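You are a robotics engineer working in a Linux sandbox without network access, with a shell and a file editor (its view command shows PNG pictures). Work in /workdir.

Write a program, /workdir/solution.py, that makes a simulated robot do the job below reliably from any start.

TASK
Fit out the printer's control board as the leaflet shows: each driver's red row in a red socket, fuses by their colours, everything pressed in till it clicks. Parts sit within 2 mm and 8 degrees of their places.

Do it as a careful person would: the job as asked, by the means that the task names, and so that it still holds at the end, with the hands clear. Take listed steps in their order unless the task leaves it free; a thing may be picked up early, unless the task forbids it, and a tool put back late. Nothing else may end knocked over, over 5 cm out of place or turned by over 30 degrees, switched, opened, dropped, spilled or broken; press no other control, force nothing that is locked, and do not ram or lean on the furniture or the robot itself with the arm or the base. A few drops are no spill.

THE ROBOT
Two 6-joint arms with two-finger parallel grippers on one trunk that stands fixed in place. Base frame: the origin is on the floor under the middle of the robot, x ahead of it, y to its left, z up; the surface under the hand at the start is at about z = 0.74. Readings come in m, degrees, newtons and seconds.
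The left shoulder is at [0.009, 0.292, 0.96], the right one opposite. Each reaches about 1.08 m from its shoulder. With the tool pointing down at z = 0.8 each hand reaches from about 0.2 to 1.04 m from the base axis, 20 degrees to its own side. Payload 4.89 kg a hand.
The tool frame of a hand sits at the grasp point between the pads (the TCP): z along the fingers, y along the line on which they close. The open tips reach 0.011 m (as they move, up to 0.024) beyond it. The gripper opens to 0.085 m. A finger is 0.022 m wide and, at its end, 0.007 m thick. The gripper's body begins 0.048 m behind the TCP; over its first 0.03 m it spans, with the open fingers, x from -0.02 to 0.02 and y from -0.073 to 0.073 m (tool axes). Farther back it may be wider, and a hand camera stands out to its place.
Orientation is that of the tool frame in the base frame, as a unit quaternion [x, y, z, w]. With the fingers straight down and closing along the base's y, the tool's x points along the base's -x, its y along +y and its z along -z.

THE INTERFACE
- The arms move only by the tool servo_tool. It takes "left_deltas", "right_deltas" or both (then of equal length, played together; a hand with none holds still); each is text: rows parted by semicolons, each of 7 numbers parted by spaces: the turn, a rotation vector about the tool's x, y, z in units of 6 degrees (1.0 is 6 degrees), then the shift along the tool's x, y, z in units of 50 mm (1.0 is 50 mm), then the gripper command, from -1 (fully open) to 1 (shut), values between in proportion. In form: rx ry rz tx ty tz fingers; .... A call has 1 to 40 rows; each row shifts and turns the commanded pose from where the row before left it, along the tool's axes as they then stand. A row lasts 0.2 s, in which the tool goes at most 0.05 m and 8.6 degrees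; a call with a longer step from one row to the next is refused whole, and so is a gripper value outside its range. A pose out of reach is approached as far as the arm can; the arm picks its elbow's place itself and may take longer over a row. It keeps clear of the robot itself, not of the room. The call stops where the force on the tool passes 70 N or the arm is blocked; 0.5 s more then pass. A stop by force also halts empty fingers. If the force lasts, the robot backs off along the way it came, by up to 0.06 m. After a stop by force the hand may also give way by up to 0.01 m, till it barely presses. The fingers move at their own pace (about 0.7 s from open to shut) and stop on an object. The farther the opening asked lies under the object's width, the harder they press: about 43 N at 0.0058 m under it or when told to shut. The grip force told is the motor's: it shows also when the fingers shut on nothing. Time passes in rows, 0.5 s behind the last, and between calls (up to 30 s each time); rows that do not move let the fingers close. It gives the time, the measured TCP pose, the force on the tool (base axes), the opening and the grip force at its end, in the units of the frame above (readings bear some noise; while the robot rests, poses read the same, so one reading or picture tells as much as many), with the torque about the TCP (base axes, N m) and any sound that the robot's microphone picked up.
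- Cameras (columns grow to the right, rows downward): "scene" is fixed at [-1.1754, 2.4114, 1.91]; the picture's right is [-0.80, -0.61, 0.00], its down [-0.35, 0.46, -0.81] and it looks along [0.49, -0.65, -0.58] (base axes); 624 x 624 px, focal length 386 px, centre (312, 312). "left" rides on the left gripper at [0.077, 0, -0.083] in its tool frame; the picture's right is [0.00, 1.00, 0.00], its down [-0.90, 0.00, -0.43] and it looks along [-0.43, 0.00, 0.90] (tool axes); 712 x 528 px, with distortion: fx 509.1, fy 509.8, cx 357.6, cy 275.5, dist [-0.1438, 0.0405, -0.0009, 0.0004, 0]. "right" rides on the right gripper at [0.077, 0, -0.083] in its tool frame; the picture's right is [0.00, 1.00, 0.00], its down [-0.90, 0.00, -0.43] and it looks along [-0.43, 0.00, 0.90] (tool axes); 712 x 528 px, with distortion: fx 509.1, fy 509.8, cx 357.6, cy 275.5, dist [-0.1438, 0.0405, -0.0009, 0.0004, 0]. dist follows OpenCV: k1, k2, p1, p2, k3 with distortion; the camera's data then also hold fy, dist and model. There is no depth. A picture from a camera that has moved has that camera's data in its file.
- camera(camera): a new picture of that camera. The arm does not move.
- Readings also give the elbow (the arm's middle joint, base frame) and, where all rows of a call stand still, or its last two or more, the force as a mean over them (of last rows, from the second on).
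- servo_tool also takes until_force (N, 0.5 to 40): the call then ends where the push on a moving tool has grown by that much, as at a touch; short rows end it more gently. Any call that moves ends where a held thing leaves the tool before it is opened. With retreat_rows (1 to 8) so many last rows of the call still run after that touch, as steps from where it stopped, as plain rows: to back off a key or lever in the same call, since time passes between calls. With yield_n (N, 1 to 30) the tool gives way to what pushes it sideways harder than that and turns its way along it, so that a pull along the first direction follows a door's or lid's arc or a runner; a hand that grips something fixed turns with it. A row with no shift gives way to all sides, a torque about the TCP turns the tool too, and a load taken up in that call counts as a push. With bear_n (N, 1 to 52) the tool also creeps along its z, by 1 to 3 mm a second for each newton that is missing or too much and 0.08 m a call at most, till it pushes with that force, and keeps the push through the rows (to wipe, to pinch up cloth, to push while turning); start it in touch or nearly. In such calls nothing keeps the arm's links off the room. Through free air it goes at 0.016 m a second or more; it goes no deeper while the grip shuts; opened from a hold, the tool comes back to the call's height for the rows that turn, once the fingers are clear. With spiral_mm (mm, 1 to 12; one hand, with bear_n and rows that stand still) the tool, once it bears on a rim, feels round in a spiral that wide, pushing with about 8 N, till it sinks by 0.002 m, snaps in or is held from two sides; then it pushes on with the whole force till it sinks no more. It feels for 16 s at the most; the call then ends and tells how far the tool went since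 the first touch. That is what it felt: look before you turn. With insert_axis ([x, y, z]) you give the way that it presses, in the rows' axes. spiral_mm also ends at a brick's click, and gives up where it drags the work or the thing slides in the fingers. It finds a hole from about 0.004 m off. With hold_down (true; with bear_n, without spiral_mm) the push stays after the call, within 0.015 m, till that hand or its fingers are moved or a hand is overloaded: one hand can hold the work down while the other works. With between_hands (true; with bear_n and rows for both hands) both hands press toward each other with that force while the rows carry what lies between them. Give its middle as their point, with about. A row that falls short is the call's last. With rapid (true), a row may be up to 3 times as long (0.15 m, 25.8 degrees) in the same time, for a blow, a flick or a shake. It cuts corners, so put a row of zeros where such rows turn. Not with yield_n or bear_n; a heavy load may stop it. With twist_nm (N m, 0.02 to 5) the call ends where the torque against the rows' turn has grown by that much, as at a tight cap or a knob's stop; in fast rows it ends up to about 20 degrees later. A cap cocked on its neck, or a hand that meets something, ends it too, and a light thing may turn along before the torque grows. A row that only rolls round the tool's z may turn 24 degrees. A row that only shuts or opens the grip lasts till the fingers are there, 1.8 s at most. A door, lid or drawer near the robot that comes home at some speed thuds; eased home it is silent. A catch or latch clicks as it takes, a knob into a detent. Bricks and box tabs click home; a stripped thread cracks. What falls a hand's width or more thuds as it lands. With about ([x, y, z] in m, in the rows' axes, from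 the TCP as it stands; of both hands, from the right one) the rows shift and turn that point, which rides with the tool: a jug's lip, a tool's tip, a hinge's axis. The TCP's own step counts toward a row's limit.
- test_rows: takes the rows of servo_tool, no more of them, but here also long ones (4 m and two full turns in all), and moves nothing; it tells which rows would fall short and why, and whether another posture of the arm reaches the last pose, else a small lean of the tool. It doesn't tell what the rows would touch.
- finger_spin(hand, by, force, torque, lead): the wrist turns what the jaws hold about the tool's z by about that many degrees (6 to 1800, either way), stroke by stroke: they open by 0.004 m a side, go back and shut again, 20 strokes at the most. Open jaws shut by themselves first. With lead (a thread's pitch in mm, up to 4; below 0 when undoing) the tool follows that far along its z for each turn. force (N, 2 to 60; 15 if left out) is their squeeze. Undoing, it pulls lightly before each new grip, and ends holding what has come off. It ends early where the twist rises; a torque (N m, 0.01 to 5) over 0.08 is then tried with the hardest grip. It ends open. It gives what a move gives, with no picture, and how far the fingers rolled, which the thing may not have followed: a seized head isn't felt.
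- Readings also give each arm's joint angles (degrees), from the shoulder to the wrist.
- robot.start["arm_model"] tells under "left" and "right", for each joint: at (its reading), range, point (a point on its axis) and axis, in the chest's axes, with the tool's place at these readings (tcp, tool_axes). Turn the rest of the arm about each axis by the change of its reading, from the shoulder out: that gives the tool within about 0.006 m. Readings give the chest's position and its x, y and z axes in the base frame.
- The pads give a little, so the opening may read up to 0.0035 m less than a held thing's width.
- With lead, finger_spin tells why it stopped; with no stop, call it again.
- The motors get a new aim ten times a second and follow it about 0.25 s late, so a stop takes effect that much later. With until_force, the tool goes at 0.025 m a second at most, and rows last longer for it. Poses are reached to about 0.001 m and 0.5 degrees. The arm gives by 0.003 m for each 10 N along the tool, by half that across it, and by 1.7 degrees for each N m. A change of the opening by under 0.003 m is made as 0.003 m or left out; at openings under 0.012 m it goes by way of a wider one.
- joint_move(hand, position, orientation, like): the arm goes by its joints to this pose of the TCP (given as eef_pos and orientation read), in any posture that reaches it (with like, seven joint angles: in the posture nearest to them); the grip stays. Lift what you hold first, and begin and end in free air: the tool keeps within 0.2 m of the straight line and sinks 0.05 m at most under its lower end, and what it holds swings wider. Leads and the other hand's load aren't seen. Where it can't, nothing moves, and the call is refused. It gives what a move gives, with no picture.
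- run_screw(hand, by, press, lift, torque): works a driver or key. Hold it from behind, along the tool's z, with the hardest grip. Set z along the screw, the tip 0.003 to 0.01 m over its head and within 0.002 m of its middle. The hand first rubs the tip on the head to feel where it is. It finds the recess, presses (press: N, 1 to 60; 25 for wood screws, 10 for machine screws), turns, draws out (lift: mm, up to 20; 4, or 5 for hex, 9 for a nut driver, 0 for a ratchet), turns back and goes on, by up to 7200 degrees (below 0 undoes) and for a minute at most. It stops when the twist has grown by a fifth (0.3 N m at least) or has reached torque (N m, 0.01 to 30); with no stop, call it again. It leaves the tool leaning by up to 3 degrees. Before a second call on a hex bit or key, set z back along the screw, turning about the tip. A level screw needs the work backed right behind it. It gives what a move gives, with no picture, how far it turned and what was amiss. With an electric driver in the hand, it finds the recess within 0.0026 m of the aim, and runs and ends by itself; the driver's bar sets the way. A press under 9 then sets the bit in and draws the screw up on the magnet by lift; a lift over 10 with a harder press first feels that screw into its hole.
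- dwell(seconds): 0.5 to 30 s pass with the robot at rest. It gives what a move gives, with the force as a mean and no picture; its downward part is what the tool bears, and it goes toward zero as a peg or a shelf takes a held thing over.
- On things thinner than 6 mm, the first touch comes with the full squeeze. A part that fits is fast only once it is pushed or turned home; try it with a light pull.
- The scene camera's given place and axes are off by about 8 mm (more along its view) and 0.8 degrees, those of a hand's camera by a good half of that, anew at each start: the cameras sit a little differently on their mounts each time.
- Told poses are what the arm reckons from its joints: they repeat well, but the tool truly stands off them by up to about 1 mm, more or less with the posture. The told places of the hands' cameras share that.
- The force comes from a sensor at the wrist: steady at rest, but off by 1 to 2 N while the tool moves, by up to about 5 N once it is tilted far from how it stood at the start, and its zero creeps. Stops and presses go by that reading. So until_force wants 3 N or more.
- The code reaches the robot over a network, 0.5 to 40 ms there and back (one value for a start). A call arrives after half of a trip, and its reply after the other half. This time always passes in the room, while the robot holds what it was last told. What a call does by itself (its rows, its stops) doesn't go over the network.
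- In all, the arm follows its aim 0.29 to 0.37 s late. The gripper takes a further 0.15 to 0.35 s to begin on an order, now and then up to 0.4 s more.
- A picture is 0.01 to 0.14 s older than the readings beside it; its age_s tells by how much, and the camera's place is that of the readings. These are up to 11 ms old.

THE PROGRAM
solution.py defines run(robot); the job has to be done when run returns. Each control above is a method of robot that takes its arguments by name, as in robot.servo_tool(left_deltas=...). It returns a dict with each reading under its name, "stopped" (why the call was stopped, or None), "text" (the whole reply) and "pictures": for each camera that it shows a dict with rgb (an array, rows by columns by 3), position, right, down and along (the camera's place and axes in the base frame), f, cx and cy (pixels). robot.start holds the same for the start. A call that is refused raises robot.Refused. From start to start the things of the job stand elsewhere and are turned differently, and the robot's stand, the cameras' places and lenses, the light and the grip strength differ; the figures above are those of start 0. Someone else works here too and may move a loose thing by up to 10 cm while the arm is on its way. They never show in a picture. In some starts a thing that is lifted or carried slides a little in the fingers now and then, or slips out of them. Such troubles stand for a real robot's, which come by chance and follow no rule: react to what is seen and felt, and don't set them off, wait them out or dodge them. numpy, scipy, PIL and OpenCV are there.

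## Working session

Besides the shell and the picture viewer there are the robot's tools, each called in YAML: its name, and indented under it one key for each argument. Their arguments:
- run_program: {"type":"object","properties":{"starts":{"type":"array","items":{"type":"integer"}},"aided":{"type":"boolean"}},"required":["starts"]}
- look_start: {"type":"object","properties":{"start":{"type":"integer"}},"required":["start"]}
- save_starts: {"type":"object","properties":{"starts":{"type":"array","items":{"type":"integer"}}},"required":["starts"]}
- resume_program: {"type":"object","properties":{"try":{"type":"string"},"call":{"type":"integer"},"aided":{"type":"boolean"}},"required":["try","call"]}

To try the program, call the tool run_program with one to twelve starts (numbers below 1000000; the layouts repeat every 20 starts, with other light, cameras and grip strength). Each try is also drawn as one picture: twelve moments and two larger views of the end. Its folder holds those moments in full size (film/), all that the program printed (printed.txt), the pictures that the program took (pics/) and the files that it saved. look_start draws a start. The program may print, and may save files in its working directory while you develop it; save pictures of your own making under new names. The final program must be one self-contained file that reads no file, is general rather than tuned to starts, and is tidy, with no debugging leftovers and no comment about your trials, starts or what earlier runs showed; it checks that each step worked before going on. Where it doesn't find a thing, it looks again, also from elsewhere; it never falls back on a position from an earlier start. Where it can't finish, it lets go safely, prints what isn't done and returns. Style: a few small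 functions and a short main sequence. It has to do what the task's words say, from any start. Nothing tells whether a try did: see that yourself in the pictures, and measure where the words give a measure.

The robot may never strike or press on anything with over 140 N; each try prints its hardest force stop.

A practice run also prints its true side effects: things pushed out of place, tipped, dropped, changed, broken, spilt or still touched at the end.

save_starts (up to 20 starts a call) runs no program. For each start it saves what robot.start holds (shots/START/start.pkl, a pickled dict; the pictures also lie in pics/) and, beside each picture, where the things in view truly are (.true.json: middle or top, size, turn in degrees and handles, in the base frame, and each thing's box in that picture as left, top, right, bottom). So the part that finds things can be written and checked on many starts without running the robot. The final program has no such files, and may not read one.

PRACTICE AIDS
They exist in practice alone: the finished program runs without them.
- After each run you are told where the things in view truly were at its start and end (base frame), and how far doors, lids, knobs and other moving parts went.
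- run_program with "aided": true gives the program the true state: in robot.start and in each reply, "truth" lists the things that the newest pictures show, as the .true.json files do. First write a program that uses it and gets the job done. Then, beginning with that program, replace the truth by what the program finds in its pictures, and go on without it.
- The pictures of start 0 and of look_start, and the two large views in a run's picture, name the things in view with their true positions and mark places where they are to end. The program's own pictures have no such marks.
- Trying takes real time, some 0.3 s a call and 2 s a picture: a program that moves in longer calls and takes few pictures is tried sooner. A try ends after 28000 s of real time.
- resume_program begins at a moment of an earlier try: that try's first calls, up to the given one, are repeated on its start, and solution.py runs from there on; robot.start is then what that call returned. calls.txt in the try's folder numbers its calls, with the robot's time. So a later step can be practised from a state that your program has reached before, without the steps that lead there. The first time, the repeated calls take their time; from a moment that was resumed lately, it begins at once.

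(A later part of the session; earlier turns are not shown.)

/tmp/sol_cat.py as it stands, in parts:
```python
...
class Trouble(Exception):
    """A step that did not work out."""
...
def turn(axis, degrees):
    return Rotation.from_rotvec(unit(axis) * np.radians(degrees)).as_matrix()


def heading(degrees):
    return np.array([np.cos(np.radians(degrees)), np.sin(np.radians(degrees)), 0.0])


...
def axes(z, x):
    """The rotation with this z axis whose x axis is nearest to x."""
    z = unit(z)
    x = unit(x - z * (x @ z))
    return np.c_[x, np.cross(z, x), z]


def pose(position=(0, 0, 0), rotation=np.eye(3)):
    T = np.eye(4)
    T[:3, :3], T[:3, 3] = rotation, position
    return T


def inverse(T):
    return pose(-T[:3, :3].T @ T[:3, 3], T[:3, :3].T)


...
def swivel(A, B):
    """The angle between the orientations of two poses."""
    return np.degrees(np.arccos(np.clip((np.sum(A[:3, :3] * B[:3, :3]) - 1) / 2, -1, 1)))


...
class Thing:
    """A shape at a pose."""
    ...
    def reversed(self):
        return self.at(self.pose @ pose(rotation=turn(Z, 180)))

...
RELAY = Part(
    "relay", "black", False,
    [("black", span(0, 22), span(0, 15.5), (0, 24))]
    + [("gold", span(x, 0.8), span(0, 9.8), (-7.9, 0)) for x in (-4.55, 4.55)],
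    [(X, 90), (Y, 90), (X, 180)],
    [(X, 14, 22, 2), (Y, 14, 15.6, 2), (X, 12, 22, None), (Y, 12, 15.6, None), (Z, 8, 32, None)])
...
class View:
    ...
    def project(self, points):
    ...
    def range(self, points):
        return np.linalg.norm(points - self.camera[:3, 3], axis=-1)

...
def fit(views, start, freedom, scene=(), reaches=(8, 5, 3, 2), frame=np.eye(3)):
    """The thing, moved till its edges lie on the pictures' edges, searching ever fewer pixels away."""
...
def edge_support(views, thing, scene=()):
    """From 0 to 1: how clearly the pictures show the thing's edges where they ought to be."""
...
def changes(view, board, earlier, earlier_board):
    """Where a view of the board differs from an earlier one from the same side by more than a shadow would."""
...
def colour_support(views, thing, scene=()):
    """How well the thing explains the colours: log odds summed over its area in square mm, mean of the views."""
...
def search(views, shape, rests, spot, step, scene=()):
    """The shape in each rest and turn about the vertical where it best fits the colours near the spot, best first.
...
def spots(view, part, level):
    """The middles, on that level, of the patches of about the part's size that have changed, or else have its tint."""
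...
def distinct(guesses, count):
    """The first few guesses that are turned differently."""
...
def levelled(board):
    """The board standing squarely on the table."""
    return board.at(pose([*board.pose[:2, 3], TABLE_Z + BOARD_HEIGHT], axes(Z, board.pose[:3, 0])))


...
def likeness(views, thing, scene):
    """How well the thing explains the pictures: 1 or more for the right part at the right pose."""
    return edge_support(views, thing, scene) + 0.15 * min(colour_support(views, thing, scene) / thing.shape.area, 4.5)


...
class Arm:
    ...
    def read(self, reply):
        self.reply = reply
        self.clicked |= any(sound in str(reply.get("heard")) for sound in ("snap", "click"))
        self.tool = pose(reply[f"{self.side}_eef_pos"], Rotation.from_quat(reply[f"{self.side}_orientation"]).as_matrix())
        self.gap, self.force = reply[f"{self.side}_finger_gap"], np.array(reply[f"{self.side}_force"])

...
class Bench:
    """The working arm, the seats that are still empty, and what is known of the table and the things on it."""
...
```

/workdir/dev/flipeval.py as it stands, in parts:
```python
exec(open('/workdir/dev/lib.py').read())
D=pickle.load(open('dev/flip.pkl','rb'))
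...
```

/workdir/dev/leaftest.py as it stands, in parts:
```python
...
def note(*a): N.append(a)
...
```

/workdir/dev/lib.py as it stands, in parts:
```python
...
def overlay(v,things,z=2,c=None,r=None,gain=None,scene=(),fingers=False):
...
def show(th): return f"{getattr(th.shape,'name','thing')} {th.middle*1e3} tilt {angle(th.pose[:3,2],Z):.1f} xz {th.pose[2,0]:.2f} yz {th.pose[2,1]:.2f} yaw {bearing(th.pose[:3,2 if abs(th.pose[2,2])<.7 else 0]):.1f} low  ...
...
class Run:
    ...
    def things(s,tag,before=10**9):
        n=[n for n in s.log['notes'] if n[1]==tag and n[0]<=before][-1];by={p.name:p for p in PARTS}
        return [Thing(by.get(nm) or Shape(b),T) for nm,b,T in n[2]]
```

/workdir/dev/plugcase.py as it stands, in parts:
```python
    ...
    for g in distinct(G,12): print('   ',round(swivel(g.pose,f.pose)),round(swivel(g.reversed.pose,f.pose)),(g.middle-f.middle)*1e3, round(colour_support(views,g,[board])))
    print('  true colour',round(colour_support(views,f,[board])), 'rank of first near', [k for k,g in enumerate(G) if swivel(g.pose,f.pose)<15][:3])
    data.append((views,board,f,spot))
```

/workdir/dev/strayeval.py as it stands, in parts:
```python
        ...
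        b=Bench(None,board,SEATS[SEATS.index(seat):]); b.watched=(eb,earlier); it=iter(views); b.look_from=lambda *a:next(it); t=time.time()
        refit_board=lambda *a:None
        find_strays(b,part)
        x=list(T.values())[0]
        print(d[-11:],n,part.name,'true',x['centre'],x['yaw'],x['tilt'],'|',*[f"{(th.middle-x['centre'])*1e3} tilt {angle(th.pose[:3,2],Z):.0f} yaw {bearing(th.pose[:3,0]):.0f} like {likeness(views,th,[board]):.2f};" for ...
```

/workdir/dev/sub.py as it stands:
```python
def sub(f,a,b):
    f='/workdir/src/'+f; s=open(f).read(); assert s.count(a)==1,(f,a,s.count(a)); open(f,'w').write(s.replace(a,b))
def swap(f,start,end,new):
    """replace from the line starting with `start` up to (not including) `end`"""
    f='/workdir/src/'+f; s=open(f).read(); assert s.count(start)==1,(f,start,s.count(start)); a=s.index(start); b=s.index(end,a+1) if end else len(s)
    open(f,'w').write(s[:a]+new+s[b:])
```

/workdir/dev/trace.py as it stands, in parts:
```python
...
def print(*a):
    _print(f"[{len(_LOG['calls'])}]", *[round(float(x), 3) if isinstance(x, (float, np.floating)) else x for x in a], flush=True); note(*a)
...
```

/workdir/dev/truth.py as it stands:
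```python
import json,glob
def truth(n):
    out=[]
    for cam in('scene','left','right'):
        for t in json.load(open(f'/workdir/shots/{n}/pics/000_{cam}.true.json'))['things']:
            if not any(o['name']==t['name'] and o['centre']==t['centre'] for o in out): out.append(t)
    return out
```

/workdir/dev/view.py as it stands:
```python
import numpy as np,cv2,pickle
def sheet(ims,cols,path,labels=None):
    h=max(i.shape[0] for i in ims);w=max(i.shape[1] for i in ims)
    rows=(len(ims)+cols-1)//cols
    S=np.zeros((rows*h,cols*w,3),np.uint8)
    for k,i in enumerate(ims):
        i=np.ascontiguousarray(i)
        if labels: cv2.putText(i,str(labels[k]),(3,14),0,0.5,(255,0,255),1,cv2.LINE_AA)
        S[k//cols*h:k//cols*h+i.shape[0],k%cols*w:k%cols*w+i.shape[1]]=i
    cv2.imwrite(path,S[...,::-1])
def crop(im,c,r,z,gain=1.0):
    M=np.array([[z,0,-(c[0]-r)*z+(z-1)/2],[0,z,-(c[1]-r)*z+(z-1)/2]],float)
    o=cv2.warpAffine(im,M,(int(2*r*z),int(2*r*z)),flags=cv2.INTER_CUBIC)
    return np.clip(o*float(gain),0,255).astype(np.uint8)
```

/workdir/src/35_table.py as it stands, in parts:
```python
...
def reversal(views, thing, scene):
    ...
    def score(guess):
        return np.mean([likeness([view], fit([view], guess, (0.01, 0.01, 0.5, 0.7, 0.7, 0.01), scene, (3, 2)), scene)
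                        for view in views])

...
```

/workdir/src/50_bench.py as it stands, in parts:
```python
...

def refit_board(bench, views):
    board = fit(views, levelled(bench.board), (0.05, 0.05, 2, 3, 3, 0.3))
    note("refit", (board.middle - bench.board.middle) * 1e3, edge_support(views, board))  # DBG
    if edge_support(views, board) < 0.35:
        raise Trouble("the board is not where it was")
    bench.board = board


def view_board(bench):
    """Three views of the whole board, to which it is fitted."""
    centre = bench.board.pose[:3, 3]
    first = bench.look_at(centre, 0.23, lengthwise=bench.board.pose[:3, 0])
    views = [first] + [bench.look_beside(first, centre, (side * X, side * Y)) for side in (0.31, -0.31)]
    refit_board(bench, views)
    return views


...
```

```bash
cd /workdir; cat > /tmp/e.py <<'E'
exec(open('dev/sub.py').read())
sub('35_table.py','(0.01, 0.01, 0.5, 0.7, 0.7, 0.01), scene, (3, 2))','(0.01, 0.01, 0.5, 1, 1, 0.01), scene, (6, 4, 3, 2))')
E
python3 /tmp/e.py; cat > /tmp/t.py <<'E'
import glob,re,numpy as np
rows={}
for d in sorted(glob.glob('runs/03[1459]*')+glob.glob('runs/029*')):
    part=None; cur=None
    for l in open(d+'/notes.txt'):
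        t=l.split('] ',1)[-1]
        if t.startswith('== checkpoint'): part=t.split()[-1]
        elif t.startswith('touch'): cur=[d[5:]+l[:l.index(']')+1],round(float(re.findall(r'-?\d+\.\d*',t[:t.index(']')])[2]),1)]; rows.setdefault(part,[]).append(cur)
        elif t.startswith('press ') and cur and 'inf' not in t: cur.append((int(t.split()[1]),round(float(t.split()[-1]),1),'snap' in t))
for part,R in rows.items():
    R=[r for r in R if len(r)>2]; ok=[r for r in R if any(x[2] for x in r[2:])]
    at=lambda f:[x[1] for r in ok for x in r[2:] if x[0]==f and not x[2]]
    print(part,len(ok),'touch',np.percentile([r[1] for r in ok],[0,50,100]),*[f'| {f}N n={len(at(f))} highest {sorted(at(f))[::-1][:3]}' for f in(16,24,32)])
for r in rows['plug']:
    if len(r)>2 and not any(x[2] for x in r[2:]): print(r[0],r[1],[x[:2] for x in r[2:6]])
E
python3 /tmp/t.py | cut -c1-220; ONLY=plug timeout 500 python3 dev/strayeval.py '039_start36' '031_start17' '034_start13' 2>&1 | cut -c1-170
```

```text
driver 105 touch [-5.2 -4.6 -0.8] | 16N n=83 highest [-4.5, -4.5, -4.5] | 24N n=33 highest [-4.7, -4.7, -4.8] | 32N n=0 highest []
fuse 55 touch [-2.1 -1.  -0.1] | 16N n=41 highest [-1.3, -1.4, -1.5] | 24N n=10 highest [-1.7, -1.9, -1.9] | 32N n=0 highest []
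relay 21 touch [-2.3 -1.3 -0.4] | 16N n=21 highest [-1.6, -1.7, -1.8] | 24N n=12 highest [-2.1, -2.2, -2.3] | 32N n=1 highest [-4.1]
plug 39 touch [-2.3 -1.5  4.8] | 16N n=34 highest [-1.4, -1.5, -1.7] | 24N n=4 highest [-2.0, -2.3, -3.8] | 32N n=0 highest []
mount 17 touch [-6.8 -2.3 -0.8] | 16N n=12 highest [-6.5, -6.5, -6.5] | 24N n=6 highest [-6.6, -6.7, -6.9] | 32N n=2 highest [-6.9, -7.3]
029_start35[823] 6.2 [(8, 6.2), (16, 6.2), (24, 6.1)]
029_start35[906] 5.8 [(8, 5.8), (16, 5.8), (24, 5.8)]
031_start17[773] -1.7 [(8, -2.0), (16, -2.0), (24, -2.1), (32, -2.2)]
031_start17[845] -1.2 [(8, -1.2), (16, -1.3), (24, -1.3), (32, -1.7)]
034_start12[1431] 0.0 [(8, 0.0), (16, -0.1), (24, -0.1)]
039_start36[851] -1.6 [(8, -2.1), (16, -2.1), (24, -2.2), (32, -2.3)]
039_start36[1027] -1.2 [(8, -1.7), (16, -2.4), (24, -2.4), (32, -2.7)]
039_start36[1099] -2.0 [(8, -2.6), (16, -2.7), (24, -2.7), (32, -3.1)]
039_start36[1174] -1.0 [(8, -1.8), (16, -2.2), (24, -2.2), (32, -2.3)]
031_start17 823 plug true [0.771, -0.16, 0.811] 83.0 1 | [0.14 0.55 0.95] tilt 0 yaw 83 like 0.76; 19s
031_start17 895 plug true [0.768, -0.162, 0.808] -100.0 22 | [ 0.36 -0.03  0.88] tilt 24 yaw -99 like 0.90; 18s
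034_start13 1036 plug true [0.776, -0.174, 0.81] -96.0 18 | [-0.1  -0.2   1.51] tilt 17 yaw -95 like 0.71; 18s
034_start13 1088 plug true [0.777, -0.179, 0.809] -100.0 29 | [ 0.48 -0.26  2.02] tilt 28 yaw -100 like 0.76; 16s
039_start36 906 plug true [0.752, -0.246, 0.811] 12.0 1 | [0.67 2.36 1.37] tilt 4 yaw -167 like 0.67; 27s
039_start36 956 plug true [0.752, -0.246, 0.811] 12.0 4 | [0.15 2.65 0.46] tilt 2 yaw -168 like 0.71; 23s
039_start36 1006 plug true [0.752, -0.245, 0.81] 12.0 7 | [-0.41  2.25  1.17] tilt 3 yaw -168 like 0.70; 26s
039_start36 1080 plug true [0.753, -0.246, 0.811] 11.0 1 | [0.71 2.89 1.47] tilt 8 yaw 10 like 0.61; 25s
039_start36 1154 plug true [0.753, -0.246, 0.811] 12.0 2 | [-0.01  2.47  0.47] tilt 2 yaw -168 like 0.71; 26s
039_start36 1223 plug true [0.752, -0.246, 0.811] 12.0 1 | [0.87 2.01 1.17] tilt 8 yaw 13 like 0.60; 26s
```

```bash
cd /workdir; cat > /tmp/e.py <<'E'
exec(open('dev/sub.py').read())
swap('50_bench.py','def refit_board','def view_board','''def refit_board(bench, views):
    """Fit the board to the views. The arm errs a little in each, so each is then shifted to agree with that board."""
    board = fit(views, levelled(bench.board), (0.05, 0.05, 2, 3, 3, 0.3))
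    note("refit", (board.middle - bench.board.middle) * 1e3, edge_support(views, board))  # DBG
    for view in views:
        seen = fit([view], board, (0.1, 0.1, 0.3, 1.5, 1.5, 0.7), reaches=(5, 3, 2))
        view.told = board.pose @ inverse(seen.pose) @ view.told
    note("aligned", edge_support(views, board))  # DBG
    if edge_support(views, board) < 0.38:
        raise Trouble("the board is not where it was")
    bench.board = board


''')
s=open('dev/strayeval.py').read()
s=s.replace("        refit_board=lambda *a:None\n","        b.board=eb; refit_board(b,earlier); b.watched=(b.board,earlier); b.board=board\n").replace("likeness(views,th,[board])","likeness(views,th,[b.board])")
open('dev/strayeval.py','w').write(s)
E
python3 /tmp/e.py; (timeout 570 python3 dev/strayeval.py '039*' '031*' > /tmp/a0 2>&1 & timeout 570 python3 dev/strayeval.py '034_start13' '035_start15' > /tmp/a1 2>&1; wait); cat /tmp/a0 /tmp/a1 | cut -c1-170
```

```text
031_start17 823 plug true [0.771, -0.16, 0.811] 83.0 1 | [0.26 0.52 0.56] tilt 0 yaw 83 like 0.84; 24s
031_start17 895 plug true [0.768, -0.162, 0.808] -100.0 22 | [0.33 0.2  0.91] tilt 23 yaw -99 like 0.96; 24s
039_start36 906 plug true [0.752, -0.246, 0.811] 12.0 1 | [0.14 1.34 1.12] tilt 3 yaw -169 like 0.91; 32s
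039_start36 956 plug true [0.752, -0.246, 0.811] 12.0 4 | [0.49 1.23 0.21] tilt 6 yaw 11 like 1.00; 33s
039_start36 1006 plug true [0.752, -0.245, 0.81] 12.0 7 | [0.38 0.63 0.93] tilt 8 yaw 11 like 0.99; 34s
039_start36 1080 plug true [0.753, -0.246, 0.811] 11.0 1 | [-0.08  1.03  1.15] tilt 1 yaw 11 like 0.89; 33s
039_start36 1154 plug true [0.753, -0.246, 0.811] 12.0 2 | [-0.46  3.69  1.01] tilt 11 yaw 11 like 0.89; 33s
039_start36 1223 plug true [0.752, -0.246, 0.811] 12.0 1 | [0.45 0.61 0.88] tilt 2 yaw -169 like 0.89; 34s
034_start13 159 driver true [0.839, -0.079, 0.808] -96.0 0 | [ 0.82  0.34 -0.14] tilt 0 yaw -98 like 0.65; 12s
034_start13 444 driver true [0.83, -0.163, 0.808] -96.0 0 | [ 0.51 -0.72  0.67] tilt 6 yaw -98 like 0.85; 24s
034_start13 627 red fuse true [0.796, -0.057, 0.81] 84.0 1 | [0.96 0.37 1.23] tilt 1 yaw 84 like 1.08; 19s
034_start13 776 yellow fuse true [0.791, -0.109, 0.81] -96.0 1 | [0.34 0.43 1.54] tilt 1 yaw -96 like 0.96; 19s
034_start13 882 relay true [0.777, -0.141, 0.813] 84.0 34 | [-0.28 -0.24  1.51] tilt 33 yaw 84 like 0.92; 20s
034_start13 1036 plug true [0.776, -0.174, 0.81] -96.0 18 | [-0.16 -0.28  1.34] tilt 17 yaw -95 like 0.71; 23s
034_start13 1088 plug true [0.777, -0.179, 0.809] -100.0 29 | [ 0.4  -0.56  1.43] tilt 28 yaw -100 like 0.78; 22s
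035_start15 135 driver true [0.872, -0.199, 0.808] -111.0 0 | [0.45 0.35 1.28] tilt 0 yaw -112 like 1.04; 29s
035_start15 382 driver true [0.842, -0.277, 0.808] -111.0 0 | [-0.33  0.32  0.71] tilt 1 yaw -111 like 1.02; 49s
035_start15 622 red fuse true [0.837, -0.166, 0.81] -111.0 0 | [0.22 0.73 0.63] tilt 3 yaw -111 like 1.05; 32s
035_start15 793 yellow fuse true [0.818, -0.214, 0.811] -111.0 1 | [0.39 0.15 0.33] tilt 1 yaw -111 like 1.04; 19s
035_start15 956 relay true [0.806, -0.246, 0.816] 68.0 8 | [  2.73   0.05 -11.52] tilt 24 yaw 159 like 0.63; 20s
035_start15 1117 plug true [0.789, -0.269, 0.811] -111.0 10 | [-1.09  0.39  1.23] tilt 12 yaw -111 like 0.94; 31s
035_start15 1266 plug true [0.79, -0.267, 0.811] -111.0 28 | [0.16 0.21 0.67] tilt 27 yaw -111 like 0.98; 29s
035_start15 1409 plug true [0.776, -0.302, 0.811] -111.0 21 | [-0.22 -0.22  0.35] tilt 21 yaw -111 like 1.06; 32s
```

```bash
cd /workdir; grep -E "stray.*relay" runs/035_start15/notes.txt | cut -c1-170; cat > /tmp/t.py <<'E'
exec(open('/workdir/dev/lib.py').read())
R=Run('035_start15'); n=956; more=[m for k,t,_,m in R.log['notes'] if t=='strays' and k==n][0]
board=R.things('strays',n)[0]; eb=R.things('watch',n)[0]; views=[R.view(m) for m in more['ns']]; earlier=[R.view(m) for m in more['earlier']]
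b=Bench(None,eb,[]); refit_board(b,earlier); eb=b.board; b.board=board; refit_board(b,views); board=b.board
for v,e in zip(views,earlier): v.changed=changes(v,board,e,eb)
c=np.array([0.806,-0.246,0.816]); part=RELAY; out=[]
for a in range(0,360,90):
    Rm=turn(heading(a),8)@turn(Z,68); f=fit(views,Thing(part,pose(c-Rm@part.middle,Rm)),(10,10,10,3,3,3),[board]); out.append((likeness(views,f,[board]),f))
s,f=max(out,key=lambda p:p[0]); print(s,show(f))
for spot in spots(views[0],part,board.pose[2,3]+.012):
    print('spot',(spot-c)*1e3,[v.project(spot) for v in views])
    if np.linalg.norm(spot-c)>0.03: continue
    ups = [up for up in product(range(-2, 3), repeat=3) if max(np.abs(up)) == 2]
    G=search(views,part,[pose(spot - Rr @ part.middle, Rr) for Rr in (axes(up, np.array([0.3, 0.5, 0.8])).T for up in ups)],spot,15,[board])
    for g in distinct(G,12):
        h=fit(views,g,(10,10,10,3,3,3),[board]); print('  ',round(min(swivel(g.pose,f.pose),swivel(g.reversed.pose,f.pose))),(g.middle-f.middle)*1e3,round(colour_support(views,g,[board])),round(likeness(views,h,[board]),2))
    print(' true colour',round(colour_support(views,f,[board])),[k for k,g in enumerate(G) if swivel(g.pose,f.pose)<15][:3])
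tiles=[]
for v in views:
    p=v.project(f.middle).astype(int); tiles+=[overlay(v,[f],2,p,65,scene=[board]),crop(np.dstack([np.uint8(v.changed*255)]*3),p,65,2)]
cv2.imwrite('v/a.png',np.hstack(tiles)[...,::-1])
E
python3 /tmp/t.py | cut -c1-170
```

```text
[956] stray [ 808.57 -247.89  805.55] 0.622 relay [ 808.74 -245.95  804.45] tilt 24.0 xz -0.06 yz -0.40 yaw 159.1 low 47.6
0.8646895805364931 relay [ 805.93 -246.03  817.19] tilt 8.0 xz -0.01 yz 0.14 yaw 68.1 low 60.6
spot [  2.6   -1.87 -10.45] [array([333.64, 178.14]), array([166.79, 178.74]), array([501.5 , 181.04])]
   11 [  0.73  -3.58 -13.91] 741 0.5
   11 [  0.73  -3.58 -13.91] 741 0.5
   114 [-0.27 -3.76  0.91] 687 0.46
   116 [ 0.11 -3.83  1.03] 728 0.41
   37 [ 4.07 -0.83 -1.94] 790 0.54
   115 [2.69 2.99 1.17] 679 0.36
   146 [ 0.78 -0.08  4.39] 710 0.5
   118 [3.07 2.91 1.29] 661 0.37
   145 [ 0.78 -0.08  4.39] 723 0.5
   93 [ 2.57 -0.17 -6.01] 769 0.63
   86 [ 2.04  0.02 -4.25] 750 0.5
   52 [ 1.83 -3.39  1.28] 670 0.41
 true colour 1045 [0, 2]
```

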